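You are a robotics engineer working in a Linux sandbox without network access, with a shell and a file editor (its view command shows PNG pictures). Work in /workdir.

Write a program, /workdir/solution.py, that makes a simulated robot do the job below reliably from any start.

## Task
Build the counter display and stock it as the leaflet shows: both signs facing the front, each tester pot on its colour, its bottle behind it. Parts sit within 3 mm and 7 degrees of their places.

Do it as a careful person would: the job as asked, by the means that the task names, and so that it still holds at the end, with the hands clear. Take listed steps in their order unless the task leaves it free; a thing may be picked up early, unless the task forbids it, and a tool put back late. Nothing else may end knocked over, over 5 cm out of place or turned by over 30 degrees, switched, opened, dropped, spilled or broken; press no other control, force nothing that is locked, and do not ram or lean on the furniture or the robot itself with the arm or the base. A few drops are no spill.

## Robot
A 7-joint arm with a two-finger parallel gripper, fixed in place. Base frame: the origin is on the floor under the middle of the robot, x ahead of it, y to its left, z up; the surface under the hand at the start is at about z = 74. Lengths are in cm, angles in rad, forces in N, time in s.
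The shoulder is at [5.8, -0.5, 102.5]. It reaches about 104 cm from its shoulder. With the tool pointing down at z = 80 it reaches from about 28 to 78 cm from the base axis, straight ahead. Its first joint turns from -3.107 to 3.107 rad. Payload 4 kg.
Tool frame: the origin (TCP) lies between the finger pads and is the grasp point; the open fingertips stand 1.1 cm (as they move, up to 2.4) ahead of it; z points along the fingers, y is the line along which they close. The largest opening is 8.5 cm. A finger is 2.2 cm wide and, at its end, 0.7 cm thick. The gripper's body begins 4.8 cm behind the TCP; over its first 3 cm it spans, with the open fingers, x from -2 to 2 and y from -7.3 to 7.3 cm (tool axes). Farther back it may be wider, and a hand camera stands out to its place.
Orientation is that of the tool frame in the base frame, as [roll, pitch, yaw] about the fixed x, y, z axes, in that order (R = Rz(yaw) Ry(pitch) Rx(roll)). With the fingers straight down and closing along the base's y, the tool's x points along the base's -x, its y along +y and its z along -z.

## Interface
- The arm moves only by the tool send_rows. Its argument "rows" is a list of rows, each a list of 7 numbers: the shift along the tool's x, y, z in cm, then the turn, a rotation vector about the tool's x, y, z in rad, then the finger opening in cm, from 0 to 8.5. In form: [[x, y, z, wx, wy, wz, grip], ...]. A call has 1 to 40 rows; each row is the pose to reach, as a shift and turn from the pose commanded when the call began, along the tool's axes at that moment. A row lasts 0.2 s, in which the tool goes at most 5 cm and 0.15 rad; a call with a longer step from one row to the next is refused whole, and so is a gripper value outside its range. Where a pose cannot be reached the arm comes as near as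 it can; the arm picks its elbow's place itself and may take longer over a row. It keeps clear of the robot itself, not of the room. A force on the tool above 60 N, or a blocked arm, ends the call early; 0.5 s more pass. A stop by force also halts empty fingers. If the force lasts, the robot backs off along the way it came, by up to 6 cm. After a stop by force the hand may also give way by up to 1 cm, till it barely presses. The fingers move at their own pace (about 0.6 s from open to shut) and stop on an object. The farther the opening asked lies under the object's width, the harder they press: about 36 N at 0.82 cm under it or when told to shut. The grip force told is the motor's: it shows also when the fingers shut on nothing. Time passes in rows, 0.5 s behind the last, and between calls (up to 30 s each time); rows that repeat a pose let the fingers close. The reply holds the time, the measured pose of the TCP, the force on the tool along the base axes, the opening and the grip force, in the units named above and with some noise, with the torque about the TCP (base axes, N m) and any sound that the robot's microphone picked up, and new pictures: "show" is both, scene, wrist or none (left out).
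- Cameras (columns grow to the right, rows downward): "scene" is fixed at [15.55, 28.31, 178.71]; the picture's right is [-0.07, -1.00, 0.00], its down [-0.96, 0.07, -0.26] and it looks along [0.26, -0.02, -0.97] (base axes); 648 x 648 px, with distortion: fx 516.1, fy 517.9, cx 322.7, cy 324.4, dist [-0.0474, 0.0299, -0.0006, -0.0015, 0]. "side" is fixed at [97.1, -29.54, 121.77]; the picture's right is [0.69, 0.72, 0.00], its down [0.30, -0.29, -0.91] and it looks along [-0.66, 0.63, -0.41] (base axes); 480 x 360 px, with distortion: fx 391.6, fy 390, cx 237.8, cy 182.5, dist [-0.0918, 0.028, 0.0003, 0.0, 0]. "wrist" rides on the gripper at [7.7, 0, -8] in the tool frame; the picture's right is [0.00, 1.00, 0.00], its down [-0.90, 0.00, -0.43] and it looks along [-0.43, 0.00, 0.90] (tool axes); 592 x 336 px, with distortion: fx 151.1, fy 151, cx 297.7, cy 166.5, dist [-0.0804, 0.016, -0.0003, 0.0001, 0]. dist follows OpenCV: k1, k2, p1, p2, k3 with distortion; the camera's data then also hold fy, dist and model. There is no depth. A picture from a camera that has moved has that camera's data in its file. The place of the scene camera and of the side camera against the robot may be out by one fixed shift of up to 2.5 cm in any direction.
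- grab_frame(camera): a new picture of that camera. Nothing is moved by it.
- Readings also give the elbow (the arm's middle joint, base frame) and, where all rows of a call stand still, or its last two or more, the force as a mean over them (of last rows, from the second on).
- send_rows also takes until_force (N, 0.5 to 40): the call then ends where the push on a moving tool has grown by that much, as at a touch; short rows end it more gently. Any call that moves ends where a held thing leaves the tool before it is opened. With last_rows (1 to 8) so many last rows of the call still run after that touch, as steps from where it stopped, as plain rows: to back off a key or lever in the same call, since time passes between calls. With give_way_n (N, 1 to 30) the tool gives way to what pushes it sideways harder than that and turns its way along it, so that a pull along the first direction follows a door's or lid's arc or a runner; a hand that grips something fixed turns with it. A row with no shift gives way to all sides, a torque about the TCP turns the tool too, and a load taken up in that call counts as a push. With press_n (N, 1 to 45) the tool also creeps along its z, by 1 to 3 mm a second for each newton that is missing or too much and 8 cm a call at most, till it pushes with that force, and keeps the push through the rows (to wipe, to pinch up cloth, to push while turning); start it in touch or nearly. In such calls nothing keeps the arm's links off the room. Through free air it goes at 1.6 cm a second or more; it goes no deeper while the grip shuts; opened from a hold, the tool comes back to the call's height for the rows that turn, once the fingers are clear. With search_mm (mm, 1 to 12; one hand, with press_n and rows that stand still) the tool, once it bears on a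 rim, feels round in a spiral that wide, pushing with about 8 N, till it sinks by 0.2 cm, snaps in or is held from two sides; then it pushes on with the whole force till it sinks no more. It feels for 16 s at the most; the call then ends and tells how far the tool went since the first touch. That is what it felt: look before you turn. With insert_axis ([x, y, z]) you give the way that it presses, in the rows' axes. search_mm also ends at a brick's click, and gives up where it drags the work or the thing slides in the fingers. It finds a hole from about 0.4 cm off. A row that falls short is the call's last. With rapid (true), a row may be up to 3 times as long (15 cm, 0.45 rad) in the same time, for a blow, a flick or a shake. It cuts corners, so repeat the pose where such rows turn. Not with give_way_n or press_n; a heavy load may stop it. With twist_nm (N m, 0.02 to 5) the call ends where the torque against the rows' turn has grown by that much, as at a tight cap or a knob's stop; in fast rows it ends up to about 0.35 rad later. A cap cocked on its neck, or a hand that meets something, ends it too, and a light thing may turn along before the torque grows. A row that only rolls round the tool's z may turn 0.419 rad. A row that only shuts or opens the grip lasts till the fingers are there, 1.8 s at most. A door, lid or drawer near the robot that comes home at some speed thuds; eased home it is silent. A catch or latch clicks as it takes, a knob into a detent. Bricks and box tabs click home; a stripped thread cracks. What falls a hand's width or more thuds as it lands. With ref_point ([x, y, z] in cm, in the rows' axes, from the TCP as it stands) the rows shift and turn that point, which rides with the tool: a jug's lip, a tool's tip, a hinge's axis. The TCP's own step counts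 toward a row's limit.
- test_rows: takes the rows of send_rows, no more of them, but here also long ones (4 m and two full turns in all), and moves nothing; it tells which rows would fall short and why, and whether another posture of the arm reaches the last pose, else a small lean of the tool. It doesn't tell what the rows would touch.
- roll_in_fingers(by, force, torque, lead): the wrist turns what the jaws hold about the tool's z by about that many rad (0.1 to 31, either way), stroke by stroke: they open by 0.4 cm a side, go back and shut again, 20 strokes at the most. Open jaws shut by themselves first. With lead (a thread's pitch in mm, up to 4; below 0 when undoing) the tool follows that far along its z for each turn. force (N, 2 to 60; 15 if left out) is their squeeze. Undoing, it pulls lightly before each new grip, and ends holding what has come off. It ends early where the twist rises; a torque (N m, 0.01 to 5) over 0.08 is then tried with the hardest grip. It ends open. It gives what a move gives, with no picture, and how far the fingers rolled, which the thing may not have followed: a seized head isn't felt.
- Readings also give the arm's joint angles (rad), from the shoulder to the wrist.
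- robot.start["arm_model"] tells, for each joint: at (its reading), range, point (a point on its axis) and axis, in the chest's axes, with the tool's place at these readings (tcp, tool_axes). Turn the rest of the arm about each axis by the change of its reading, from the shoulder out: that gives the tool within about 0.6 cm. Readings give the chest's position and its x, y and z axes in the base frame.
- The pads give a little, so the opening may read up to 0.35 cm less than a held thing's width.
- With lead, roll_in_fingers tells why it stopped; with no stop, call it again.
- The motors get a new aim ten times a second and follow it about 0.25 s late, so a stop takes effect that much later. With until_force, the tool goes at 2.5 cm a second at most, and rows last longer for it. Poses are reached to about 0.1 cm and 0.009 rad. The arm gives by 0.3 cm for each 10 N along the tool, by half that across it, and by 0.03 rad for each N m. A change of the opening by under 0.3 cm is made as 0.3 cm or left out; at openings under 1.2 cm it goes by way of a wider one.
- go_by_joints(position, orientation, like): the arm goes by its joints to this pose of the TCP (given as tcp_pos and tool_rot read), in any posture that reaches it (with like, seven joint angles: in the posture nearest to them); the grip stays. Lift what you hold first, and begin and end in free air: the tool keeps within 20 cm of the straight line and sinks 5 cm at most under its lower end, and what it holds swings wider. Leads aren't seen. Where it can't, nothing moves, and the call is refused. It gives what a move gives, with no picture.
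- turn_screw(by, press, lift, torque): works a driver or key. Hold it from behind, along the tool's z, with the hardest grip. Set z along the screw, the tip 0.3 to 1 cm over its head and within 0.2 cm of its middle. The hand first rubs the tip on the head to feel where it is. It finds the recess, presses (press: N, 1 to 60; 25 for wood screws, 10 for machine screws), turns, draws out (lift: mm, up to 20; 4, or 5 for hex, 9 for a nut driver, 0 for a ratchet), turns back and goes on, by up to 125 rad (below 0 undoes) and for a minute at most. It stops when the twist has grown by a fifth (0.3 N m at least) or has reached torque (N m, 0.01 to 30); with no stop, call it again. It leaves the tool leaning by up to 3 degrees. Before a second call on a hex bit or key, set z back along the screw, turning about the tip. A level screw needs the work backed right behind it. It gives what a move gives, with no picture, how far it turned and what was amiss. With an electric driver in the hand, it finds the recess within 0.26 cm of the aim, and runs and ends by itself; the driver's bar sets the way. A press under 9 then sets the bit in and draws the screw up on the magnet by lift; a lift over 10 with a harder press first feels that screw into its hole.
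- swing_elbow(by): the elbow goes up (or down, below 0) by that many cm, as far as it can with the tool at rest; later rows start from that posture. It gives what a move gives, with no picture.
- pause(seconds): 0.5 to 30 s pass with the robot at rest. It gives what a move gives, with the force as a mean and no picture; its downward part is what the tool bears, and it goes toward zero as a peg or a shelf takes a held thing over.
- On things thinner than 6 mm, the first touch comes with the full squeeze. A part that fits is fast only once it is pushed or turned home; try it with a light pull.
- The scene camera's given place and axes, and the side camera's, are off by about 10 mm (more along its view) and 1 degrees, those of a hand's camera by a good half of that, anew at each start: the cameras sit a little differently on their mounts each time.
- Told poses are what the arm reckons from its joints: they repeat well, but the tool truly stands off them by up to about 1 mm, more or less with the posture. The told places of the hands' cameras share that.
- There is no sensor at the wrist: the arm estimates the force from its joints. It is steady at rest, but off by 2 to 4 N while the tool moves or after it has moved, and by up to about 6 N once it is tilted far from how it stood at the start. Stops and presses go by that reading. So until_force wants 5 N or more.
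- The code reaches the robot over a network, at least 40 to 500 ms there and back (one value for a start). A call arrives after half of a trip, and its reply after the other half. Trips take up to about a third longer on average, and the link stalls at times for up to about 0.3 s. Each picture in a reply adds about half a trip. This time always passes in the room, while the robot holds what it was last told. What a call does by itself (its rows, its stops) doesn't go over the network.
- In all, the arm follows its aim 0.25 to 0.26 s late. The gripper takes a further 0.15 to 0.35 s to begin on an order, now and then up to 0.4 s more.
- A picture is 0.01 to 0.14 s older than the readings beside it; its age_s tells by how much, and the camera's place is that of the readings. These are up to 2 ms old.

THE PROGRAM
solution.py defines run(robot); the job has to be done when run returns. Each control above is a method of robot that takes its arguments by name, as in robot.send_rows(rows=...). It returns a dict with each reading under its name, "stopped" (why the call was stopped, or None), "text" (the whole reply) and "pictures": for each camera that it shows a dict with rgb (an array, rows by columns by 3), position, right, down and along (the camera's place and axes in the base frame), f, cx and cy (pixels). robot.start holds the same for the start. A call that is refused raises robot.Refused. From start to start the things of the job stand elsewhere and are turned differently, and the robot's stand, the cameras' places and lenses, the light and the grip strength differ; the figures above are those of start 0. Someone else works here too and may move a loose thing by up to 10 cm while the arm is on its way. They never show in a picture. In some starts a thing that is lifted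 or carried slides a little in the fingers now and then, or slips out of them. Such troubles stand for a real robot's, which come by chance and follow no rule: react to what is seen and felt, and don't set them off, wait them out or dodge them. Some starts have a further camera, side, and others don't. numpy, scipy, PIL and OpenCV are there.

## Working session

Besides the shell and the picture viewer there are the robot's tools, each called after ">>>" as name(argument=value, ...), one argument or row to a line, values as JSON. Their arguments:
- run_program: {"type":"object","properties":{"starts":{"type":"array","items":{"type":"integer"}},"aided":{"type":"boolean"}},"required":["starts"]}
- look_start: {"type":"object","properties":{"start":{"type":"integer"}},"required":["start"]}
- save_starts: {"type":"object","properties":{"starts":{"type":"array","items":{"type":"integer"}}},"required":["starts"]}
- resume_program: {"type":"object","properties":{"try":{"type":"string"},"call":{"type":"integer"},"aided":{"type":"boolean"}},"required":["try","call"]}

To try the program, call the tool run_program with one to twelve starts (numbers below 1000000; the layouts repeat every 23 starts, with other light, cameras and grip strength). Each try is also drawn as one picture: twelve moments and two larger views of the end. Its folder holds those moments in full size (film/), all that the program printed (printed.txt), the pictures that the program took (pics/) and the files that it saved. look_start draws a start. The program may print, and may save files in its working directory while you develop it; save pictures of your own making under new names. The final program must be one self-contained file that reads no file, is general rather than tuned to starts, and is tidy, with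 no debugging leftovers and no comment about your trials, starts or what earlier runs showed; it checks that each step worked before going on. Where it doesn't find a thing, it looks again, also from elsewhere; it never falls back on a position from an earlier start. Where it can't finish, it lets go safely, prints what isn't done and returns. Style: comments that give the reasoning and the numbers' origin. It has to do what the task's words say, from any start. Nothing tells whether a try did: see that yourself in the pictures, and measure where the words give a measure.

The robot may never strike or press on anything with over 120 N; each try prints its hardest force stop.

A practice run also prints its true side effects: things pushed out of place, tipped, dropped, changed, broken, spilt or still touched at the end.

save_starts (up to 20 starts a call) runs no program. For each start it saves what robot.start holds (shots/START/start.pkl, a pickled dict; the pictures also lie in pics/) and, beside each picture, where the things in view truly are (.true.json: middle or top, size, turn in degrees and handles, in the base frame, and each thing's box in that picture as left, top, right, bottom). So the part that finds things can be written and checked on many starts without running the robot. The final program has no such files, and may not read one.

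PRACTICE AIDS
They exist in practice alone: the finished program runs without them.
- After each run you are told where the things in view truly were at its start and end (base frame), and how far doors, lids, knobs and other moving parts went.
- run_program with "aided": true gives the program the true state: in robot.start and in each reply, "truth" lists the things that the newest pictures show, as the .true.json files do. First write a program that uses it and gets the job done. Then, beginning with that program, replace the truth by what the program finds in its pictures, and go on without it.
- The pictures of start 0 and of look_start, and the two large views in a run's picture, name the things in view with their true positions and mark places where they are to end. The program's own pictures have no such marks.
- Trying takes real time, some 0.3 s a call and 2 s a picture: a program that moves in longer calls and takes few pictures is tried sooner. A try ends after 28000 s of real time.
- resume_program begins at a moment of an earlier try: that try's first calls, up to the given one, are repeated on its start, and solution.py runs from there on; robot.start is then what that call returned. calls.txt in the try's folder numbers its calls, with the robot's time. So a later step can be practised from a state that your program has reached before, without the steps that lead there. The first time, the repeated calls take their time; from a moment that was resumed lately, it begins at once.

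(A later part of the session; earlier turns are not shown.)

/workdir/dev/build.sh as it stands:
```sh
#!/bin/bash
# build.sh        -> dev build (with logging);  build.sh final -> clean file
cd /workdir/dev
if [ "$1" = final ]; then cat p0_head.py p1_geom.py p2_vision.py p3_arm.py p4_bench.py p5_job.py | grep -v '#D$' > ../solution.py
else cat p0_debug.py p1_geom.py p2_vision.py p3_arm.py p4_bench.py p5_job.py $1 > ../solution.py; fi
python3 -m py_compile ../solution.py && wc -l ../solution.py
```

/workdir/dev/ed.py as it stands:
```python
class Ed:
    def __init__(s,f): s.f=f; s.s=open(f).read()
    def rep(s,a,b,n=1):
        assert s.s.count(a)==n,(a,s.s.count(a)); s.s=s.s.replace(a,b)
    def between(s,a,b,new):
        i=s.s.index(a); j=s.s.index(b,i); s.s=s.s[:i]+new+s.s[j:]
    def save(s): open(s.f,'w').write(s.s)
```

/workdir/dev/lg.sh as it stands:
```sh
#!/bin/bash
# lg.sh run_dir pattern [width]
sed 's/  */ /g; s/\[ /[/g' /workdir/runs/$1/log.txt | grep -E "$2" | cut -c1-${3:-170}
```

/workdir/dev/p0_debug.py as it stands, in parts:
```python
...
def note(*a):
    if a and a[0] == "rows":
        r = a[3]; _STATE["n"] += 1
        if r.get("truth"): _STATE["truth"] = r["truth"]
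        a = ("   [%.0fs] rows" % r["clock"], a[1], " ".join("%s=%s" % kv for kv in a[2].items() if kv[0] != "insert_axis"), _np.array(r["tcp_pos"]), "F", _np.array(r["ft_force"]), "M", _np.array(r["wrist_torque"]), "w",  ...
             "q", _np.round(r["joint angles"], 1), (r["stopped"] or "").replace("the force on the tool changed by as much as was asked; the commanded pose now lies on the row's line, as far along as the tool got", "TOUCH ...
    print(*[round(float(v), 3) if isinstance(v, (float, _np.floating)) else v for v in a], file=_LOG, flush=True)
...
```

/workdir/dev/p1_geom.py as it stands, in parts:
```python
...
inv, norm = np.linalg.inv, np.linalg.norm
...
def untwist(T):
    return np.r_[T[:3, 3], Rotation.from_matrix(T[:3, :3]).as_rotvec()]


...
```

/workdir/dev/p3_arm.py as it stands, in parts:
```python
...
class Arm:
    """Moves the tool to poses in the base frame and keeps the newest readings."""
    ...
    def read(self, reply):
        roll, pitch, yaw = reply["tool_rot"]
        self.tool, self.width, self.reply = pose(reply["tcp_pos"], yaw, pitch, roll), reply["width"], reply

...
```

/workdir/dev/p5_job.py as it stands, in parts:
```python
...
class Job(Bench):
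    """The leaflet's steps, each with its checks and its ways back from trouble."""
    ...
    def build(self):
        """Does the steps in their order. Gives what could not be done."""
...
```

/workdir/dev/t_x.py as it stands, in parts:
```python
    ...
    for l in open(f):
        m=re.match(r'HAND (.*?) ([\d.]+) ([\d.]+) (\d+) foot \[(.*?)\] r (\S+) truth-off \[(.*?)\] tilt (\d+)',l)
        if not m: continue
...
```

>>> run_program(
  starts=[20,21,22,5,14,19],
  aided=true,
)

```text
start 20: the program ran to its end; ended at 660 s after 195 calls; force stops 0; side effects: none; picture: runs/016_start20/film.png
truly, at the start (base frame, cm): display base middle [43.2, 40.1, 74.9], turned 30.0 degrees; display side middle [23.3, 60.8, 77.8], turned -45.0 degrees; display side middle [18.0, 55.5, 77.8], turned -45.0 degrees; display step middle [32.2, 57.6, 75.1], turned 45.0 degrees; header board middle [22.4, 67.4, 80.9], turned 45.0 degrees; front sign middle [31.5, 68.9, 76.0], turned 45.0 degrees; tester pot middle [61.3, 19.5, 76.0], turned -47.0 degrees; tester bottle middle [75.8, 22.2, 78.0], turned -47.0 degrees; tester pot middle [74.9, 32.3, 76.0], turned -47.0 degrees; tester bottle middle [62.3, 9.5, 78.0], turned -47.0 degrees; tester pot middle [56.8, 15.3, 76.0], turned -47.0 degrees; tester bottle middle [80.4, 26.5, 78.0], turned -47.0 degrees; tester pot middle [65.9, 23.8, 76.0], turned -47.0 degrees; tester bottle middle [66.8, 13.7, 78.0], turned -47.0 degrees; tester pot middle [70.4, 28.0, 76.0], turned -47.0 degrees; tester bottle middle [71.3, 18.0, 78.0], turned -47.0 degrees
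truly, at the end (base frame, cm): display base middle [43.2, 40.1, 74.9], turned 30.0 degrees; display side middle [52.1, 50.3, 78.0], turned -149.0 degrees; display side middle [30.0, 37.4, 78.0], turned -149.0 degrees; display step middle [41.1, 43.8, 81.0], turned 30.0 degrees; header board middle [40.2, 45.4, 87.0], turned 30.0 degrees; front sign middle [46.5, 34.7, 76.4], turned 30.0 degrees; tester pot middle [36.3, 33.0, 76.6], turned -105.0 degrees; tester bottle middle [33.3, 38.1, 84.5], turned 91.0 degrees; tester pot middle [40.5, 35.4, 76.6], turned 44.0 degrees; tester bottle middle [37.4, 40.6, 84.5], turned 177.0 degrees; tester pot middle [44.5, 38.0, 76.6], turned -117.0 degrees; tester bottle middle [41.6, 43.1, 84.5], turned 15.0 degrees; tester pot middle [48.8, 40.3, 76.6], turned -135.0 degrees; tester bottle middle [45.7, 45.5, 84.5], turned -150.0 degrees; tester pot middle [52.8, 42.7, 76.6], turned 45.0 degrees; tester bottle middle [49.8, 47.9, 84.5], turned 121.0 degrees
VERDICT ok

start 21: the program ran to its end; ended at 758 s after 204 calls; force stops 0; side effects: none; picture: runs/016_start21/film.png
truly, at the start (base frame, cm): display base middle [49.4, 26.8, 74.9], turned -56.0 degrees; display side middle [23.3, 46.7, 77.8], turned -45.0 degrees; display side middle [18.0, 41.4, 77.8], turned -45.0 degrees; display step middle [32.2, 43.5, 75.1], turned 45.0 degrees; header board middle [22.4, 53.2, 80.9], turned 45.0 degrees; front sign middle [31.5, 54.8, 76.0], turned 45.0 degrees; tester pot middle [61.5, 5.4, 76.0], turned -45.0 degrees; tester bottle middle [75.9, 8.5, 78.0], turned -45.0 degrees; tester pot middle [74.7, 18.5, 76.0], turned -45.0 degrees; tester bottle middle [62.8, -4.7, 78.0], turned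 -45.0 degrees; tester pot middle [57.1, 1.0, 76.0], turned -45.0 degrees; tester bottle middle [80.3, 12.9, 78.0], turned -45.0 degrees; tester pot middle [66.9, 8.1, 76.0], turned 158.0 degrees; tester bottle middle [67.2, -0.3, 78.0], turned -45.0 degrees; tester pot middle [70.3, 14.1, 76.0], turned -45.0 degrees; tester bottle middle [71.6, 4.1, 78.0], turned -45.0 degrees
truly, at the end (base frame, cm): display base middle [49.4, 26.8, 74.9], turned -56.0 degrees; display side middle [45.9, 39.8, 78.0], turned -56.0 degrees; display side middle [60.1, 18.5, 78.0], turned -56.0 degrees; display step middle [53.0, 29.2, 81.0], turned -56.0 degrees; header board middle [54.5, 30.2, 87.0], turned -56.0 degrees; front sign middle [44.2, 23.3, 76.4], turned -56.0 degrees; tester pot middle [41.9, 33.4, 76.6], turned 94.0 degrees; tester bottle middle [46.8, 36.7, 84.5], turned -83.0 degrees; tester pot middle [44.6, 29.3, 76.6], turned -40.0 degrees; tester bottle middle [49.5, 32.7, 84.5], turned -46.0 degrees; tester pot middle [47.3, 25.5, 76.6], turned 112.0 degrees; tester bottle middle [52.3, 28.7, 84.5], turned -56.0 degrees; tester pot middle [49.9, 21.4, 76.6], turned 25.0 degrees; tester bottle middle [54.9, 24.7, 84.5], turned -52.0 degrees; tester pot middle [52.6, 17.4, 76.6], turned -21.0 degrees; tester bottle middle [57.6, 20.7, 84.5], turned 67.0 degrees
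VERDICT ok

start 22: the program ran to its end; ended at 613 s after 183 calls; force stops 0; side effects: none; picture: runs/016_start22/film.png
truly, at the start (base frame, cm): display base middle [52.5, 27.3, 74.9], turned 51.0 degrees; display side middle [23.3, 53.7, 77.8], turned -45.0 degrees; display side middle [18.0, 48.4, 77.8], turned -45.0 degrees; display step middle [32.2, 50.6, 75.1], turned 45.0 degrees; header board middle [22.4, 60.3, 80.9], turned 45.0 degrees; front sign middle [31.5, 61.9, 76.0], turned 45.0 degrees; tester pot middle [61.7, 11.8, 76.0], turned -41.0 degrees; tester bottle middle [75.9, 15.9, 78.0], turned -41.0 degrees; tester pot middle [74.0, 25.8, 76.0], turned -41.0 degrees; tester bottle middle [63.7, 1.9, 78.0], turned -41.0 degrees; tester pot middle [57.7, 7.1, 76.0], turned -41.0 degrees; tester bottle middle [80.0, 20.5, 78.0], turned -41.0 degrees; tester pot middle [65.5, 17.6, 76.0], turned -72.0 degrees; tester bottle middle [67.8, 6.5, 78.0], turned -41.0 degrees; tester pot middle [69.9, 21.1, 76.0], turned -41.0 degrees; tester bottle middle [71.8, 11.2, 78.0], turned -41.0 degrees
truly, at the end (base frame, cm): display base middle [52.5, 27.4, 74.9], turned 51.0 degrees; display side middle [57.3, 40.0, 78.0], turned -129.0 degrees; display side middle [41.1, 20.2, 78.0], turned -129.0 degrees; display step middle [49.2, 30.1, 81.0], turned 51.0 degrees; header board middle [47.9, 31.3, 87.0], turned 51.0 degrees; front sign middle [57.4, 23.4, 76.4], turned 51.0 degrees; tester pot middle [48.5, 18.3, 76.6], turned -122.0 degrees; tester bottle middle [44.0, 22.1, 84.5], turned 9.0 degrees; tester pot middle [51.5, 22.0, 76.6], turned 69.0 degrees; tester bottle middle [47.0, 25.9, 84.5], turned 24.0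 degrees; tester pot middle [54.5, 25.8, 76.6], turned -47.0 degrees; tester bottle middle [50.0, 29.5, 84.5], turned 41.0 degrees; tester pot middle [57.6, 29.5, 76.6], turned -109.0 degrees; tester bottle middle [53.0, 33.3, 84.5], turned 41.0 degrees; tester pot middle [60.6, 33.1, 76.6], turned -17.0 degrees; tester bottle middle [56.1, 37.1, 84.5], turned -169.0 degrees
VERDICT ok

start 5: the program ran to its end; ended at 745 s after 207 calls; force stops 0; side effects: none; picture: runs/016_start5/film.png
truly, at the start (base frame, cm): display base middle [50.1, 37.4, 74.9], turned 136.0 degrees; display side middle [23.3, 53.7, 77.8], turned -45.0 degrees; display side middle [18.0, 48.4, 77.8], turned -45.0 degrees; display step middle [32.2, 50.6, 75.1], turned 45.0 degrees; header board middle [22.4, 60.3, 80.9], turned 45.0 degrees; front sign middle [31.5, 61.9, 76.0], turned 45.0 degrees; tester pot middle [62.7, 11.2, 76.0], turned -46.0 degrees; tester bottle middle [77.2, 14.0, 78.0], turned -46.0 degrees; tester pot middle [76.7, 22.3, 76.0], turned -145.0 degrees; tester bottle middle [63.8, 1.1, 78.0], turned -46.0 degrees; tester pot middle [58.3, 6.9, 76.0], turned -46.0 degrees; tester bottle middle [81.7, 18.3, 78.0], turned -46.0 degrees; tester pot middle [67.2, 15.5, 76.0], turned -46.0 degrees; tester bottle middle [68.3, 5.4, 78.0], turned -46.0 degrees; tester pot middle [71.7, 19.8, 76.0], turned -46.0 degrees; tester bottle middle [72.7, 9.7, 78.0], turned -46.0 degrees
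truly, at the end (base frame, cm): display base middle [50.1, 37.1, 74.9], turned 136.0 degrees; display side middle [56.3, 25.1, 78.0], turned 136.0 degrees; display side middle [38.0, 42.9, 78.0], turned 136.0 degrees; display step middle [47.2, 34.0, 81.0], turned 136.0 degrees; header board middle [45.9, 32.7, 87.0], turned 136.0 degrees; front sign middle [54.4, 41.7, 76.4], turned 136.0 degrees; tester pot middle [58.8, 32.4, 76.6], turned -1.0 degrees; tester bottle middle [54.7, 28.0, 84.5], turned 106.0 degrees; tester pot middle [55.3, 35.7, 76.6], turned 73.0 degrees; tester bottle middle [51.3, 31.4, 84.5], turned -17.0 degrees; tester pot middle [51.9, 38.9, 76.6], turned 34.0 degrees; tester bottle middle [47.8, 34.7, 84.5], turned 135.0 degrees; tester pot middle [48.5, 42.3, 76.6], turned -13.0 degrees; tester bottle middle [44.3, 38.0, 84.5], turned -27.0 degrees; tester pot middle [45.0, 45.6, 76.6], turned -89.0 degrees; tester bottle middle [40.9, 41.4, 84.5], turned 41.0 degrees
VERDICT ok

start 14: the program ran to its end; ended at 714 s after 201 calls; force stops 0; side effects: none; picture: runs/016_start14/film.png
truly, at the start (base frame, cm): display base middle [52.2, 34.7, 74.9], turned 152.0 degrees; display side middle [26.9, 57.3, 77.8], turned -45.0 degrees; display side middle [21.6, 52.0, 77.8], turned -45.0 degrees; display step middle [35.7, 54.1, 75.1], turned 45.0 degrees; header board middle [26.0, 63.8, 80.9], turned 45.0 degrees; front sign middle [35.0, 65.4, 76.0], turned 45.0 degrees; tester pot middle [66.0, 15.4, 76.0], turned -45.0 degrees; tester bottle middle [80.4, 18.6, 78.0], turned -45.0 degrees; tester pot middle [79.1, 28.6, 76.0], turned -45.0 degrees; tester bottle middle [67.3, 5.4, 78.0], turned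 -45.0 degrees; tester pot middle [61.6, 9.5, 76.0], turned -134.0 degrees; tester bottle middle [84.8, 22.9, 78.0], turned -45.0 degrees; tester pot middle [71.4, 19.6, 76.0], turned 161.0 degrees; tester bottle middle [71.6, 9.8, 78.0], turned -45.0 degrees; tester pot middle [74.7, 24.2, 76.0], turned -45.0 degrees; tester bottle middle [76.0, 14.2, 78.0], turned -45.0 degrees
truly, at the end (base frame, cm): display base middle [52.2, 34.7, 74.9], turned 152.0 degrees; display side middle [61.4, 24.8, 78.0], turned 152.0 degrees; display side middle [38.9, 37.0, 78.0], turned 152.0 degrees; display step middle [50.2, 30.9, 81.0], turned 151.0 degrees; header board middle [49.3, 29.3, 87.0], turned 151.0 degrees; front sign middle [55.2, 40.2, 76.4], turned 152.0 degrees; tester pot middle [61.9, 32.4, 76.6], turned 170.0 degrees; tester bottle middle [59.0, 27.1, 84.5], turned 139.0 degrees; tester pot middle [57.7, 34.7, 76.6], turned 170.0 degrees; tester bottle middle [54.8, 29.4, 84.5], turned -16.0 degrees; tester pot middle [53.4, 36.9, 76.6], turned -39.0 degrees; tester bottle middle [50.7, 31.7, 84.5], turned -150.0 degrees; tester pot middle [49.2, 39.3, 76.6], turned 18.0 degrees; tester bottle middle [46.3, 34.0, 84.5], turned -9.0 degrees; tester pot middle [44.9, 41.5, 76.6], turned 157.0 degrees; tester bottle middle [42.2, 36.3, 84.5], turned 121.0 degrees
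VERDICT ok

start 19: the program ran to its end; ended at 642 s after 196 calls; force stops 0; side effects: none; picture: runs/016_start19/film.png
truly, at the start (base frame, cm): display base middle [51.1, 32.7, 74.9], turned 41.0 degrees; display side middle [26.9, 50.2, 77.8], turned -45.0 degrees; display side middle [21.6, 44.9, 77.8], turned -45.0 degrees; display step middle [35.7, 47.0, 75.1], turned 45.0 degrees; header board middle [26.0, 56.8, 80.9], turned 45.0 degrees; front sign middle [35.0, 58.3, 76.0], turned 45.0 degrees; tester pot middle [65.1, 8.9, 76.0], turned -45.0 degrees; tester bottle middle [79.5, 12.0, 78.0], turned -45.0 degrees; tester pot middle [78.2, 22.1, 76.0], turned -45.0 degrees; tester bottle middle [66.3, -1.1, 78.0], turned -45.0 degrees; tester pot middle [58.9, 5.3, 76.0], turned -58.0 degrees; tester bottle middle [83.9, 16.4, 78.0], turned -45.0 degrees; tester pot middle [69.4, 13.3, 76.0], turned -45.0 degrees; tester bottle middle [70.7, 3.3, 78.0], turned -45.0 degrees; tester pot middle [73.8, 17.7, 76.0], turned -45.0 degrees; tester bottle middle [75.1, 7.6, 78.0], turned -45.0 degrees
truly, at the end (base frame, cm): display base middle [51.2, 32.7, 74.9], turned 41.0 degrees; display side middle [38.7, 27.5, 78.0], turned 41.0 degrees; display side middle [58.0, 44.4, 78.0], turned -139.0 degrees; display step middle [48.4, 36.0, 81.0], turned 41.0 degrees; header board middle [47.2, 37.3, 87.0], turned 41.0 degrees; front sign middle [55.3, 28.0, 76.4], turned 41.0 degrees; tester pot middle [45.7, 24.5, 76.6], turned -110.0 degrees; tester bottle middle [41.7, 29.0, 84.5], turned 27.0 degrees; tester pot middle [49.2, 27.7, 76.6], turned 73.0 degrees; tester bottle middle [45.3, 32.1, 84.5], turned -172.0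 degrees; tester pot middle [52.9, 30.7, 76.6], turned -165.0 degrees; tester bottle middle [49.0, 35.3, 84.5], turned 28.0 degrees; tester pot middle [56.5, 34.0, 76.6], turned 75.0 degrees; tester bottle middle [52.6, 38.4, 84.5], turned -134.0 degrees; tester pot middle [60.2, 37.1, 76.6], turned 74.0 degrees; tester bottle middle [56.2, 41.5, 84.5], turned 11.0 degrees
VERDICT ok
```

```bash
cd /workdir/dev; for s in 20 21 22 5 14 19; do echo "--- $s"; ./lg.sh 016_start$s "TROUBLE|SEARCHED|RIGHT|SETTLE|STAGE|DRAW|HOST|SEAT header" 120 | sed 's/truth-off/T/'; done
```

```text
--- 20
TROUBLE side it is not between the fingers [23.53 60.73 80.03] T [-0.11 0.29 -0.98] tilt 0
SEAT header board 0.872 65 0.063 T [0.09 -0.01 -0.02] tilt 0
SEAT header board 0.783 156 0.625 T [0. 0.1 -0.06] tilt 0
SEAT header board 0.913 92 0.08 T [0.04 -0.04 -0.04] tilt 0
--- 21
SEAT header board 0.966 57 0.294 T [0.05 -0.01 -0.03] tilt 0
TROUBLE bottle stopped in row 6: the held thing left the tool; the commanded pose is [62.31 -4.81 84.85] T [1. 0
SEAT header board 0.799 149 1.588 T [-0.08 0.09 0.01] tilt 0
SEAT header board 0.938 69 0.46 T [0.02 -0.02 0.01] tilt 0
--- 22
SEAT header board 0.958 52 0.353 T [-0.08 0.04 0.08] tilt 0
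SEAT header board 0.822 121 0.068 T [-0.08 0.02 0.05] tilt 0
SEAT header board 0.969 112 0.849 T [-0.12 0.09 0.05] tilt 0
--- 5
SEAT header board 0.988 61 0.178 T [-0.01 0.03 -0.04] tilt 0
SEARCHED 0.02 [-0.389 0.016]
SEAT header board 0.823 118 3.872 T [0.04 -0.05 -0.03] tilt 4
SEAT header board 0.925 83 3.706 T [0.06 -0.1 -0.02] tilt 4
RIGHT
SEAT header board 0.961 74 0.187 T [0.05 0. -0.01] tilt 0
--- 14
SEAT header board 0.98 88 0.464 T [-0. -0.07 0.02] tilt 0
SEAT header board 0.814 113 0.18 T [-0.02 -0.02 0. ] tilt 0
SEAT header board 0.986 90 0.515 T [0.04 -0.05 0.02] tilt 0
--- 19
SEAT header board 0.978 56 0.196 T [-0.02 0.02 -0.07] tilt 0
SEAT header board 0.819 121 0.292 T [-0.05 0.09 -0.07] tilt 0
SEAT header board 0.944 89 0.565 T [-0.1 0.07 -0.03] tilt 0
```

View /workdir/runs/016_start22/film.png

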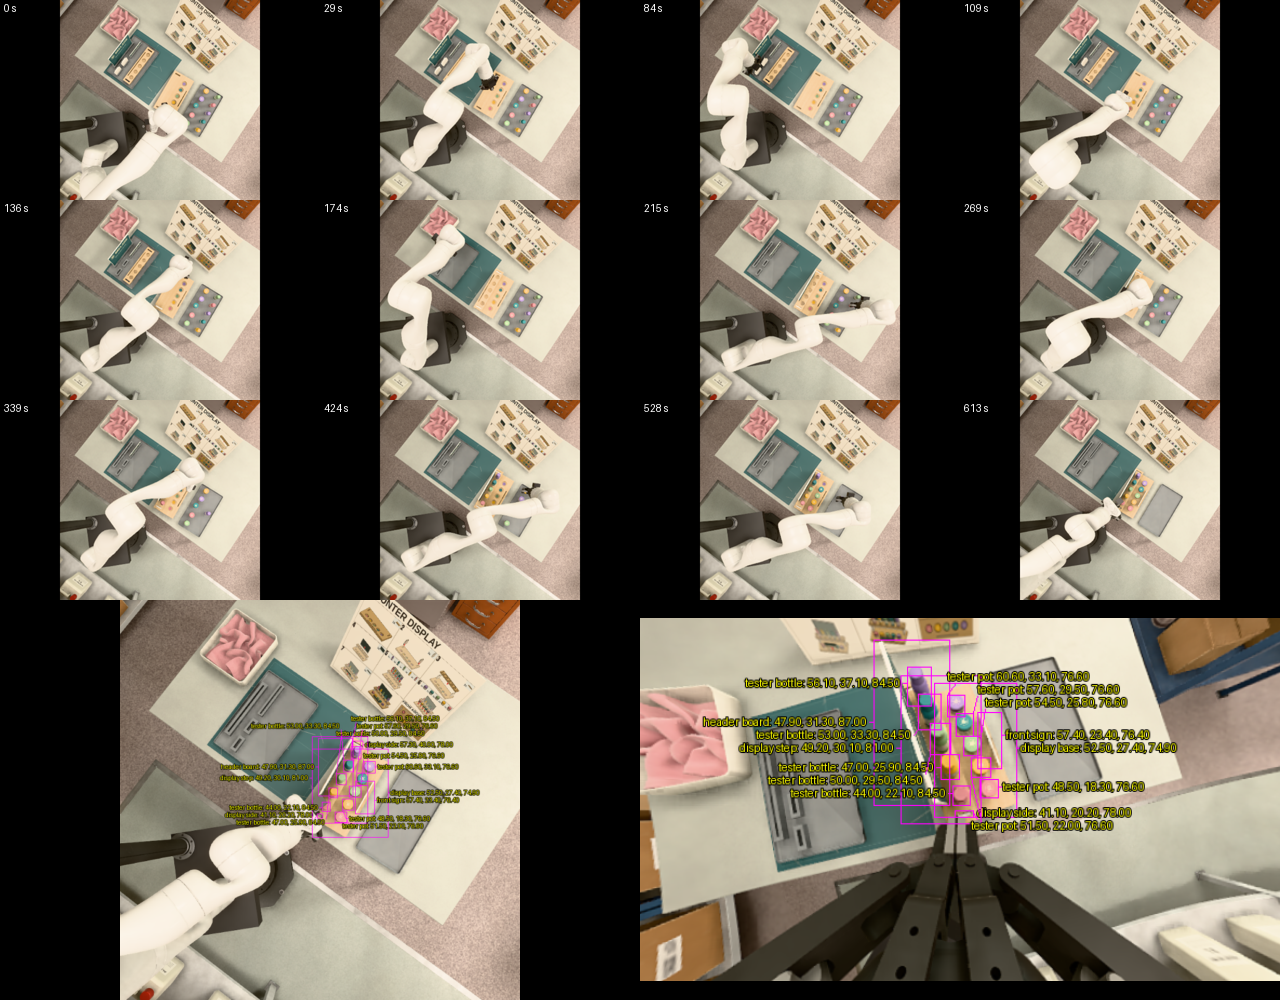

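```bash
cd /workdir/dev
for d in ../runs/0{08,09,10,11,12,13,15,16}_*; do sed 's/  */ /g; s/\[ /[/g; s/ q \[[^]]*\]//; s/truth-off/T/' $d/log.txt | awk -v n=$(basename $d) '/=====/{p=$2" "$3} /^closed/{c=1;r=""} /rows/&&c{r=r" "$3} /left the tool/&&/rows/{match($0,/row [0-9]+/); print n,p,"calls:"r,substr($0,RSTART,RLENGTH),$4,$5,$6,$7; c=0} /slipped out/{print n,p,"slipped"}' ; done | cut -c1-130; ls -d ../runs/0{08,09,10,11,12,13,15,16}_* | wc -l
```

```text
008_start0 side  calls: 10 21 row 20 [58.4 40.69 84.1 ]
009_start4 bottle  calls: 10 row 7 [57.83 10.11 85. ]
009_start4 front sign calls: 10 row 9 [18.54 63.61 81.99] F
009_start6 pot  calls: row 7 [30.89 58.06 86.92] F
010_start3 pot  calls: 6 18 row 18 [52.41 34.68 82.76] F
011_start3 step  calls: 6 25 row 6 [43.35 46.19 84.42] F
011_start3 bottle  calls: 6 row 6 [85.94 19.09 84.71] F
012_start5 bottle  calls: 6 36 8 7 10 18 25 3 14 32 8 16 24 16 7 22 18 28 14 32 8 16 24 16 7 22 18 28 14 32 8 16 24 16 7 22 18 28 
012_start5 bottle  calls: 6 31 15 15 18 25 3 14 30 8 16 28 16 7 22 18 28 14 30 8 16 28 16 7 22 18 25 3 14 30 8 16 28 16 7 22 18 25
012_start5 pot  calls: 6 37 25 18 28 14 28 8 16 30 row 9 [41.15 26.28 103.68] F
012_start5 pot  calls: 6 40 7 22 18 28 14 30 row 26 [48.04 17.77 100.25] F
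012_start6 front sign calls: 6 row 6 [34.82 65.3 80.99] F
015_start14 step  calls: 6 27 row 6 [36.41 53.03 84.33] F
016_start21 bottle  calls: 6 row 6 [62.31 -4.81 84.85] F
41
```

```bash
cd /workdir/dev; cat > x_drop.py <<'E'

# ---- practice hook: open the fingers in mid carry
_follow, _grip, _init = Arm.follow, Job.grip, Job.__init__
def _init2(self, robot):
    _init(self, robot); self.arm.job = self
    self.rng = np.random.default_rng(int(abs(robot.start["pictures"]["scene"]["position"][0]) * 1000))
    pick = lambda ts, n: [ts[i] for i in self.rng.choice(len(ts), n, replace=False)]
    self.todrop = pick(self.sides, 1) + pick(self.bottles, 2) + pick(self.pots, 2) + pick([self.step], int(self.rng.random() < 0.4))
def _follow2(self, poses, grip=None, show="none", **options):
    job = self.job
    if job.held in job.todrop and len(poses) > 12 and not options:
        job.todrop.remove(job.held); k = int(job.rng.integers(0, min(len(poses) - 6, 33))); shut = self.grip
        rows = [[*untwist(inv(self.tool) @ p).tolist(), shut if i < k else min(self.width + 1.5, 8.5)] for i, p in enumerate(poses[:k + 4])]
        try:
            self.read(self.robot.send_rows(rows=rows))
        except self.robot.Refused:
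            return _follow(self, poses, grip, show, **options)
        note("FORCED DROP", job.held.shape.name, k, len(poses), self.tool[:3, 3])
        _follow(self, [self.tool] * 5, shut)
        self.reply["stopped"] = "forced drop"
        return False
    return _follow(self, poses, grip, show, **options)
Arm.follow, Job.__init__ = _follow2, _init2
E
./build.sh x_drop.py
```

```text
1611 ../solution.py
```

>>> run_program(
  starts=[23,24,25,27],
  aided=true,
)

```text
start 23: the program ran to its end; ended at 1389 s after 381 calls; force stops 0; side effects: none; picture: runs/017_start23/film.png
truly, at the start (base frame, cm): display base middle [46.8, 34.7, 74.9], turned -133.0 degrees; display side middle [19.8, 57.3, 77.8], turned -45.0 degrees; display side middle [14.5, 52.0, 77.8], turned -45.0 degrees; display step middle [28.6, 54.1, 75.1], turned 45.0 degrees; header board middle [18.9, 63.8, 80.9], turned 45.0 degrees; front sign middle [27.9, 65.4, 76.0], turned 45.0 degrees; tester pot middle [58.5, 16.3, 76.0], turned -48.0 degrees; tester bottle middle [73.1, 18.6, 78.0], turned -48.0 degrees; tester pot middle [72.4, 28.7, 76.0], turned -48.0 degrees; tester bottle middle [59.2, 6.2, 78.0], turned -48.0 degrees; tester pot middle [53.8, 10.9, 76.0], turned 131.0 degrees; tester bottle middle [77.8, 24.9, 78.0], turned 129.0 degrees; tester pot middle [63.1, 20.5, 76.0], turned -48.0 degrees; tester bottle middle [63.8, 10.4, 78.0], turned -48.0 degrees; tester pot middle [67.7, 24.6, 76.0], turned -48.0 degrees; tester bottle middle [68.4, 14.5, 78.0], turned -48.0 degrees
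truly, at the end (base frame, cm): display base middle [47.0, 34.7, 74.9], turned -134.0 degrees; display side middle [41.2, 22.5, 78.0], turned 46.0 degrees; display side middle [58.9, 41.0, 78.0], turned -134.0 degrees; display step middle [50.1, 31.7, 81.0], turned -134.0 degrees; header board middle [51.3, 30.5, 87.0], turned -134.0 degrees; front sign middle [42.5, 38.9, 76.4], turned -134.0 degrees; tester pot middle [51.7, 43.5, 76.6], turned 44.0 degrees; tester bottle middle [56.0, 39.4, 84.5], turned -167.0 degrees; tester pot middle [48.4, 39.9, 76.6], turned -121.0 degrees; tester bottle middle [52.7, 35.9, 84.5], turned 128.0 degrees; tester pot middle [45.2, 36.4, 76.6], turned -32.0 degrees; tester bottle middle [49.4, 32.3, 84.5], turned 26.0 degrees; tester pot middle [41.8, 33.0, 76.6], turned 125.0 degrees; tester bottle middle [48.7, 15.6, 75.3], turned 132.0 degrees; tester pot middle [38.5, 29.5, 76.6], turned -19.0 degrees; tester bottle middle [42.7, 25.4, 84.5], turned 106.0 degrees
Not done: a bottle is not in its place; the fingers met something.
VERDICT ['bottle 4.72/0', 'front sign 0.17/6']

start 24: the program ran to its end; ended at 703 s after 206 calls; force stops 0; side effects: none; picture: runs/017_start24/film.png
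truly, at the start (base frame, cm): display base middle [48.4, 37.6, 74.9], turned -146.0 degrees; display side middle [19.8, 64.3, 77.8], turned -45.0 degrees; display side middle [14.5, 59.0, 77.8], turned -45.0 degrees; display step middle [28.7, 61.2, 75.1], turned 45.0 degrees; header board middle [18.9, 70.9, 80.9], turned 45.0 degrees; front sign middle [27.9, 72.5, 76.0], turned 45.0 degrees; tester pot middle [57.8, 23.2, 76.0], turned -47.0 degrees; tester bottle middle [72.4, 25.8, 78.0], turned -47.0 degrees; tester pot middle [71.5, 35.8, 76.0], turned -47.0 degrees; tester bottle middle [58.7, 13.2, 78.0], turned -47.0 degrees; tester pot middle [53.3, 19.0, 76.0], turned -47.0 degrees; tester bottle middle [76.9, 30.0, 78.0], turned -47.0 degrees; tester pot middle [62.4, 27.4, 76.0], turned -47.0 degrees; tester bottle middle [63.3, 17.4, 78.0], turned -47.0 degrees; tester pot middle [67.0, 31.6, 76.0], turned -47.0 degrees; tester bottle middle [67.8, 21.6, 78.0], turned -47.0 degrees
truly, at the end (base frame, cm): display base middle [48.4, 37.6, 74.9], turned -146.0 degrees; display side middle [50.2, 34.8, 76.2], turned -8.0 degrees; display side middle [40.2, 26.9, 78.0], turned -146.0 degrees; display step middle [28.7, 61.2, 75.1], turned 45.0 degrees; header board middle [18.9, 70.9, 80.9], turned 45.0 degrees; front sign middle [27.9, 72.5, 76.0], turned 45.0 degrees; tester pot middle [54.9, 45.2, 76.6], turned -148.0 degrees; tester bottle middle [72.4, 25.8, 78.0], turned -47.0 degrees; tester pot middle [50.9, 42.5, 76.6], turned -128.0 degrees; tester bottle middle [58.7, 13.2, 78.0], turned -47.0 degrees; tester pot middle [47.0, 39.8, 76.6], turned 52.0 degrees; tester bottle middle [76.9, 30.0, 78.0], turned -47.0 degrees; tester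 pot middle [43.0, 37.1, 76.6], turned 21.0 degrees; tester bottle middle [63.3, 17.4, 78.0], turned -47.0 degrees; tester pot middle [39.0, 34.4, 76.6], turned 178.0 degrees; tester bottle middle [67.8, 21.6, 78.0], turned -47.0 degrees
Not done: a side is not in its place; no grasp suits it.
Not done: a step is not in its place; what it rests on is missing.
Not done: a header board is not in its place; what it rests on is missing.
Not done: a bottle is not in its place; what it rests on is missing.
Not done: a bottle is not in its place; what it rests on is missing.
Not done: a bottle is not in its place; what it rests on is missing.
Not done: a bottle is not in its place; what it rests on is missing.
Not done: a bottle is not in its place; what it rests on is missing.
Not done: a front sign is not in its place; no grasp suits it.
VERDICT ['side 13.05/90', 'step 35.52/0', 'header board 50.91/3', 'bottle 21.17/0', 'bottle 21.83/0', 'bottle 22.65/0', 'bottle 23.37/0', 'bottle 23.91/0', 'front sign 34.19/0']

start 25: the program ran to its end; ended at 516 s after 156 calls; force stops 0; side effects: none; picture: runs/017_start25/film.png
truly, at the start (base frame, cm): display base middle [49.7, 29.8, 74.9], turned -45.0 degrees; display side middle [26.9, 50.2, 77.8], turned -45.0 degrees; display side middle [21.6, 44.9, 77.8], turned -45.0 degrees; display step middle [35.7, 47.0, 75.1], turned 45.0 degrees; header board middle [26.0, 56.8, 80.9], turned 45.0 degrees; front sign middle [35.0, 58.3, 76.0], turned 45.0 degrees; tester pot middle [66.1, 9.1, 76.0], turned -46.0 degrees; tester bottle middle [80.6, 11.9, 78.0], turned -46.0 degrees; tester pot middle [79.6, 21.9, 76.0], turned -46.0 degrees; tester bottle middle [67.1, -1.0, 78.0], turned -46.0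 degrees; tester pot middle [61.6, 4.8, 76.0], turned -46.0 degrees; tester bottle middle [86.2, 17.2, 78.0], turned 164.0 degrees; tester pot middle [70.6, 13.4, 76.0], turned -46.0 degrees; tester bottle middle [71.6, 3.3, 78.0], turned -46.0 degrees; tester pot middle [75.1, 17.7, 76.0], turned -46.0 degrees; tester bottle middle [76.1, 7.6, 78.0], turned -46.0 degrees
truly, at the end (base frame, cm): display base middle [49.7, 29.8, 74.9], turned -45.0 degrees; display side middle [43.7, 41.9, 78.0], turned -45.0 degrees; display side middle [33.4, 35.4, 75.9], turned -39.0 degrees; display step middle [35.7, 47.0, 75.1], turned 45.0 degrees; header board middle [25.8, 56.9, 80.9], turned 45.0 degrees; front sign middle [35.0, 58.3, 76.0], turned 45.0 degrees; tester pot middle [41.1, 34.7, 76.6], turned -149.0 degrees; tester bottle middle [80.6, 11.9, 78.0], turned -46.0 degrees; tester pot middle [44.5, 31.3, 76.6], turned 0.0 degrees; tester bottle middle [67.1, -1.0, 78.0], turned -46.0 degrees; tester pot middle [47.9, 27.9, 76.6], turned -27.0 degrees; tester bottle middle [86.2, 17.2, 78.0], turned 164.0 degrees; tester pot middle [51.3, 24.6, 76.6], turned -153.0 degrees; tester bottle middle [71.6, 3.3, 78.0], turned -46.0 degrees; tester pot middle [54.7, 21.2, 76.6], turned -86.0 degrees; tester bottle middle [76.1, 7.6, 78.0], turned -46.0 degrees
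Not done: a side is not in its place; no grasp suits it.
Not done: a step is not in its place; what it rests on is missing.
Not done: a header board is not in its place; what it rests on is missing.
Not done: a bottle is not in its place; what it rests on is missing.
Not done: a bottle is not in its place; what it rests on is missing.
Not done: a bottle is not in its place; what it rests on is missing.
Not done: a bottle is not in its place; what it rests on is missing.
Not done: a bottle is not in its place; what it rests on is missing.
Not done: a front sign is not in its place; no grasp suits it.
VERDICT ['side 25.58/0', 'step 22.91/0', 'header board 36.74/5', 'bottle 44.46/0', 'bottle 39.72/0', 'bottle 34.99/0', 'bottle 30.29/0', 'bottle 25.62/0', 'front sign 34.54/0']

start 27: the program ran to its end; ended at 804 s after 180 calls; force stops 0; side effects: none; picture: runs/017_start27/film.png
truly, at the start (base frame, cm): display base middle [39.0, 36.9, 74.9], turned 131.0 degrees; display side middle [11.1, 55.9, 77.8], turned -46.0 degrees; display side middle [5.7, 50.7, 77.8], turned -46.0 degrees; display step middle [19.9, 52.6, 75.1], turned 44.0 degrees; header board middle [10.3, 62.5, 80.9], turned 44.0 degrees; front sign middle [19.4, 63.9, 76.0], turned 44.0 degrees; tester pot middle [51.7, 15.4, 76.0], turned -44.0 degrees; tester bottle middle [66.0, 18.8, 78.0], turned -44.0 degrees; tester pot middle [64.6, 28.8, 76.0], turned -44.0 degrees; tester bottle middle [53.2, 5.3, 78.0], turned -44.0 degrees; tester pot middle [47.2, 9.2, 76.0], turned 0.0 degrees; tester bottle middle [70.3, 23.3, 78.0], turned -44.0 degrees; tester pot middle [56.0, 19.8, 76.0], turned -44.0 degrees; tester bottle middle [57.5, 9.8, 78.0], turned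 -44.0 degrees; tester pot middle [60.3, 24.3, 76.0], turned -44.0 degrees; tester bottle middle [61.8, 14.3, 78.0], turned -44.0 degrees
truly, at the end (base frame, cm): display base middle [39.0, 36.9, 74.9], turned 131.0 degrees; display side middle [44.2, 24.4, 78.0], turned -49.0 degrees; display side middle [10.0, 48.6, 75.8], turned -46.0 degrees; display step middle [19.9, 52.6, 75.1], turned 44.0 degrees; header board middle [10.2, 62.6, 80.9], turned 44.0 degrees; front sign middle [19.4, 63.9, 76.0], turned 44.0 degrees; tester pot middle [47.2, 31.3, 76.6], turned 16.0 degrees; tester bottle middle [66.0, 18.8, 78.0], turned -44.0 degrees; tester pot middle [37.4, 62.7, 75.6], turned 161.0 degrees; tester bottle middle [53.2, 5.3, 78.0], turned -44.0 degrees; tester pot middle [44.3, 27.7, 77.4], turned 39.0 degrees; tester bottle middle [70.3, 23.2, 78.0], turned -44.0 degrees; tester pot middle [37.8, 42.2, 76.6], turned -15.0 degrees; tester bottle middle [57.5, 9.8, 78.0], turned -44.0 degrees; tester pot middle [34.6, 45.8, 76.6], turned -105.0 degrees; tester bottle middle [61.8, 14.3, 78.0], turned -44.0 degrees
Not done: a side is not in its place; the fingers met something.
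Not done: a step is not in its place; what it rests on is missing.
Not done: a header board is not in its place; what it rests on is missing.
Not done: a bottle is not in its place; what it rests on is missing.
Not done: a bottle is not in its place; what it rests on is missing.
Not done: a bottle is not in its place; what it rests on is missing.
Not done: a bottle is not in its place; what it rests on is missing.
Not done: a bottle is not in its place; what it rests on is missing.
Not done: a pot is not in its place; no grasp suits it.
Not done: a pot is not in its place; it is nowhere to be seen.
Not done: a front sign is not in its place; no grasp suits it.
VERDICT ['side 18.13/87', 'step 25.12/0', 'header board 38.85/4', 'bottle 23.86/0', 'bottle 28.51/0', 'bottle 33.14/0', 'bottle 37.80/0', 'bottle 42.49/0', 'pot 4.83/0', 'pot 4.76/0', 'front sign 33.35/0']
```

```bash
cd /workdir/dev; for s in 23 24 25 27; do echo "--- $s"; ./lg.sh 017_start$s "FORCED|TROUBLE|SETTLE|STAGE|DRAW|HOST|spot|plan|=====" 125 | sed 's/truth-off/T/' | awk '/FORCED/{k=1} /=====/{k=0} k' | head -32; done
```

```text
--- 23
FORCED DROP side 7 21 [31.39 38.36 84.97]
TROUBLE side forced drop [31.31 38.38 85. ] T [3.63 -9.56 5.69] tilt 92
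spot side [(1.25, 0.82, 98, 282), (1.03, 0.82, 97, 288)] T [0.09 -0.04 0.18] tilt 92
spot side [(1.29, 0.79, 93, 317), (1.05, 0.81, 92, 296)] T [0.13 -0.1 0.22] tilt 92
plan side 2.643 lean -1.0 wind -0.058 -1.395
STAGE 90.0
TROUBLE side the fingers missed it [29.44 48.43 78.1 ] T [0.45 -0.12 -0.55] tilt 90
spot side [(1.27, 0.78, 94, 312), (1.06, 0.82, 93, 306)] T [0.05 -0.07 0.01] tilt 92
plan side 2.504 lean -1.0 wind -0.134 -1.395
STAGE 90.0
plan side 1.355 lean 0.55 wind 1.921 0.163
FORCED DROP bottle 10 24 [52.6 35.23 107.55]
TROUBLE bottle forced drop [52.62 35.18 107.59] T [-2.81 -4.6 19.55] tilt 0
spot bottle [(0.88, 0.73, 92, 211), (0.8, 0.73, 93, 211), (0.67, 0.61, 90, 121)] T [0.1 -0.05 0.12] tilt 90
plan bottle 3.714 lean -1.571 wind 0.092 1.353
STAGE 90.0
plan bottle 2.274 lean 0.85 wind -2.107 1.315
FORCED DROP bottle 5 20 [47.73 27.14 105.49]
TROUBLE bottle forced drop [47.75 27.1 105.52] T [-1.11 -5.72 17.49] tilt 0
spot bottle [(1.08, 0.8, 94, 298), (0.93, 0.8, 94, 298)] T [0.05 0.03 0.18] tilt 90
spot bottle [(1.17, 0.81, 90, 327), (0.76, 0.62, 82, 346)] T [0.04 0.02 0.03] tilt 90
plan bottle 2.195 lean 1.571 wind 0.39 -1.788
STAGE 90.0
TROUBLE bottle the fingers met something [46.68 13.73 77.32] T [-1.99 -1.85 -1.55] tilt 90
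spot bottle [(1.14, 0.83, 90, 310), (0.98, 0.84, 89, 289)] T [0.03 0.01 0.04] tilt 90
plan bottle 2.189 lean 1.571 wind 0.39 -1.788
STAGE 90.0
TROUBLE bottle the fingers met something [46.69 13.62 77.28] T [-1.91 -1.93 -1.59] tilt 90
spot bottle [(1.17, 0.86, 91, 311), (0.96, 0.81, 90, 292)] T [0.01 -0.01 0.04] tilt 90
plan bottle 2.217 lean 1.571 wind 0.396 -1.788
STAGE 90.0
TROUBLE bottle the fingers met something [46.63 13.67 77.3 ] T [-1.96 -1.85 -1.57] tilt 90
--- 24
FORCED DROP side 8 23 [42.02 52.04 85.06]
TROUBLE side forced drop [42.04 52.01 85.03] T [-3.27 -0.91 7.42] tilt 90
spot side [(1.45, 0.85, 99, 352)] T [-0.03 -0.04 0.28] tilt 90
plan side 2.588 lean -1.571 wind -0.862 -1.723
STAGE 90.0
plan side 1.889 lean 0.55 wind -2.172 -2.172
STAGE 90.0
plan side 1.889 lean 0.55 wind -2.172 -2.172
STAGE 90.0
TROUBLE side no grasp suits it [48.96 37.08 80.61] T [0.12 -0.29 2.8 ] tilt 90
spot side [(1.39, 0.93, 91, 215)] T [-0.06 -0.03 -0. ] tilt 90
plan side 1.894 lean 0.55 wind -2.186 -2.172
STAGE 90.0
plan side 1.889 lean 0.55 wind -2.172 -2.172
STAGE 90.0
plan side 1.889 lean 0.55 wind -2.172 -2.172
STAGE 90.0
TROUBLE side no grasp suits it [49.01 37.07 80.6 ] T [0.18 -0.19 2.78] tilt 90
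FORCED DROP pot 3 48 [68.28 36.44 82.09]
TROUBLE pot forced drop [68.3 36.43 82.09] T [-1.13 0.76 4.57] tilt 0
spot pot [(1.25, 0.82, 0, 303), (1.2, 0.84, 1, 304), (0.95, 0.82, 0, 303)] T [-0. -0.01 -0.02] tilt 0
spot pot [(1.49, 0.88, 0, 280), (1.42, 0.88, 1, 278), (1.26, 0.82, 178, 194)] T [0.02 -0.03 -0.02] tilt 0
plan pot 1.009 lean 0.15 wind -2.033 2.125
FORCED DROP pot 16 26 [38.84 34.29 85.61]
TROUBLE pot forced drop [38.86 34.3 85.6 ] T [-1.85 2.41 6.62] tilt 0
spot pot [(1.16, 0.7, 2, 246)] T [0. 0.02 -0.05] tilt 0
plan pot 1.341 lean -0.0 wind 0.253 -0.741
--- 25
FORCED DROP side 3 20 [41.84 34.42 84.63]
TROUBLE side forced drop [41.83 34.42 84.6 ] T [-1.89 -7.45 3.35] tilt 0
spot side [(1.24, 0.92, 105, 287), (1.13, 0.91, 105, 288)] T [-0. -0.02 0.02] tilt 75
spot side [(1.28, 0.91, 105, 342), (1.16, 0.91, 105, 342)] T [0.02 0.05 0.04] tilt 75
TROUBLE side no grasp suits it [33.32 35.02 88.46] T [0.62 -0.5 9.41] tilt 75
spot side [(1.27, 0.94, 106, 333), (1.2, 0.94, 106, 333)] T [0. 0.02 0.06] tilt 75
TROUBLE side no grasp suits it [34.65 32.39 88.42] T [0.89 -2.25 9.37] tilt 75
FORCED DROP pot 11 18 [41.08 34.62 83.14]
TROUBLE pot forced drop [41.08 34.62 83.15] T [-0.92 -0.48 4.37] tilt 55
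spot pot [(0.79, 0.57, 62, 291), (0.66, 0.43, 7, 230)] T [-0.22 -0.07 -0.05] tilt 55
plan pot 3.087 lean -0.7 wind -0.039 -1.472
FORCED DROP pot 8 16 [45.76 30.57 83.09]
TROUBLE pot forced drop [45.82 30.61 83.12] T [4.4 -3.75 5.01] tilt 0
spot pot [(1.1, 0.68, 0, 219), (0.79, 0.37, 88, 104), (0.78, 0.34, 98, 124)] T [0.03 0.1 -0.05] tilt 0
spot pot [(1.25, 0.76, 1, 241), (0.92, 0.72, 1, 234), (0.84, 0.75, 175, 181)] T [0.06 0.01 -0.06] tilt 0
plan pot 0.765 lean 0.0 wind -1.342 -1.732
--- 27
FORCED DROP side 7 31 [14.03 47.9 83.26]
TROUBLE side forced drop [14.01 47.93 83.27] T [4.04 -0.65 4.22] tilt 87
spot side [(1.14, 0.85, 92, 311), (1.09, 0.85, 92, 309)] T [-0.05 -0.02 -0.07] tilt 87
plan side 2.359 lean 0.85 wind -0.809 0.799
TROUBLE side the fingers met something [7.8 47.55 78.73] T [-0.34 0.08 0.51] tilt 87
spot side [(1.16, 0.85, 92, 337), (1.07, 0.86, 92, 337)] T [-0.03 0.01 0.01] tilt 87
plan side 2.33 lean 0.85 wind -0.808 0.799
TROUBLE side the fingers met something [7.88 47.51 78.71] T [-0.27 0.09 0.51] tilt 87
spot side [(1.15, 0.85, 92, 341), (1.07, 0.85, 92, 341)] T [-0.03 0.02 0. ] tilt 87
plan side 2.31 lean 0.85 wind -0.809 0.799
TROUBLE side the fingers met something [7.83 47.42 78.73] T [-0.32 -0.01 0.53] tilt 87
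spot side [(1.16, 0.86, 92, 338), (1.08, 0.86, 92, 337)] T [-0.02 0.01 0.02] tilt 87
plan side 2.311 lean 0.85 wind -0.807 0.799
TROUBLE side the fingers met something [7.85 47.6 78.66] T [-0.28 0.18 0.48] tilt 87
spot side [(1.18, 0.87, 92, 338), (1.08, 0.87, 92, 338)] T [-0.04 0. -0. ] tilt 87
plan side 2.325 lean 0.85 wind -0.809 0.799
TROUBLE side the fingers met something [7.8 47.54 78.71] T [-0.33 0.1 0.52] tilt 87
FORCED DROP pot 32 51 [45.12 34.75 106.82]
TROUBLE pot forced drop [45.12 34.76 106.82] T [-1.87 3.05 28.7 ] tilt 0
spot pot [] NONE
spot pot [(1.2, 0.8, 1, 240), (1.1, 0.79, 2, 241), (1.08, 0.66, 0, 242)] T [-0.05 0.05 -0.13] tilt 0
spot pot [(1.44, 0.88, 4, 301), (1.4, 0.8, 0, 274), (1.12, 0.89, 4, 304)] T [0.06 -0.06 -0. ] tilt 0
TROUBLE pot no grasp suits it [41.99 55.95 101.76] T [4.37 -6.43 24.62] tilt 0
spot pot [(1.45, 0.9, 3, 278), (1.4, 0.8, 0, 274), (1.12, 0.89, 4, 301)] T [0.03 -0.02 -0.02] tilt 0
TROUBLE pot no grasp suits it [34.55 62.29 92.02] T [-2.47 -0.39 14.88] tilt 0
FORCED DROP pot 11 20 [40.89 38.55 86.15]
TROUBLE pot forced drop [40.88 38.52 86.14] T [-6.33 7.23 7.96] tilt 0
spot pot [] NONE
spot pot [] NONE
TROUBLE pot it is nowhere to be seen [27.26 46.92 99.87] T [-10.43 -15.63 22.72] tilt 0
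spot pot [] NONE
spot pot [] NONE
```

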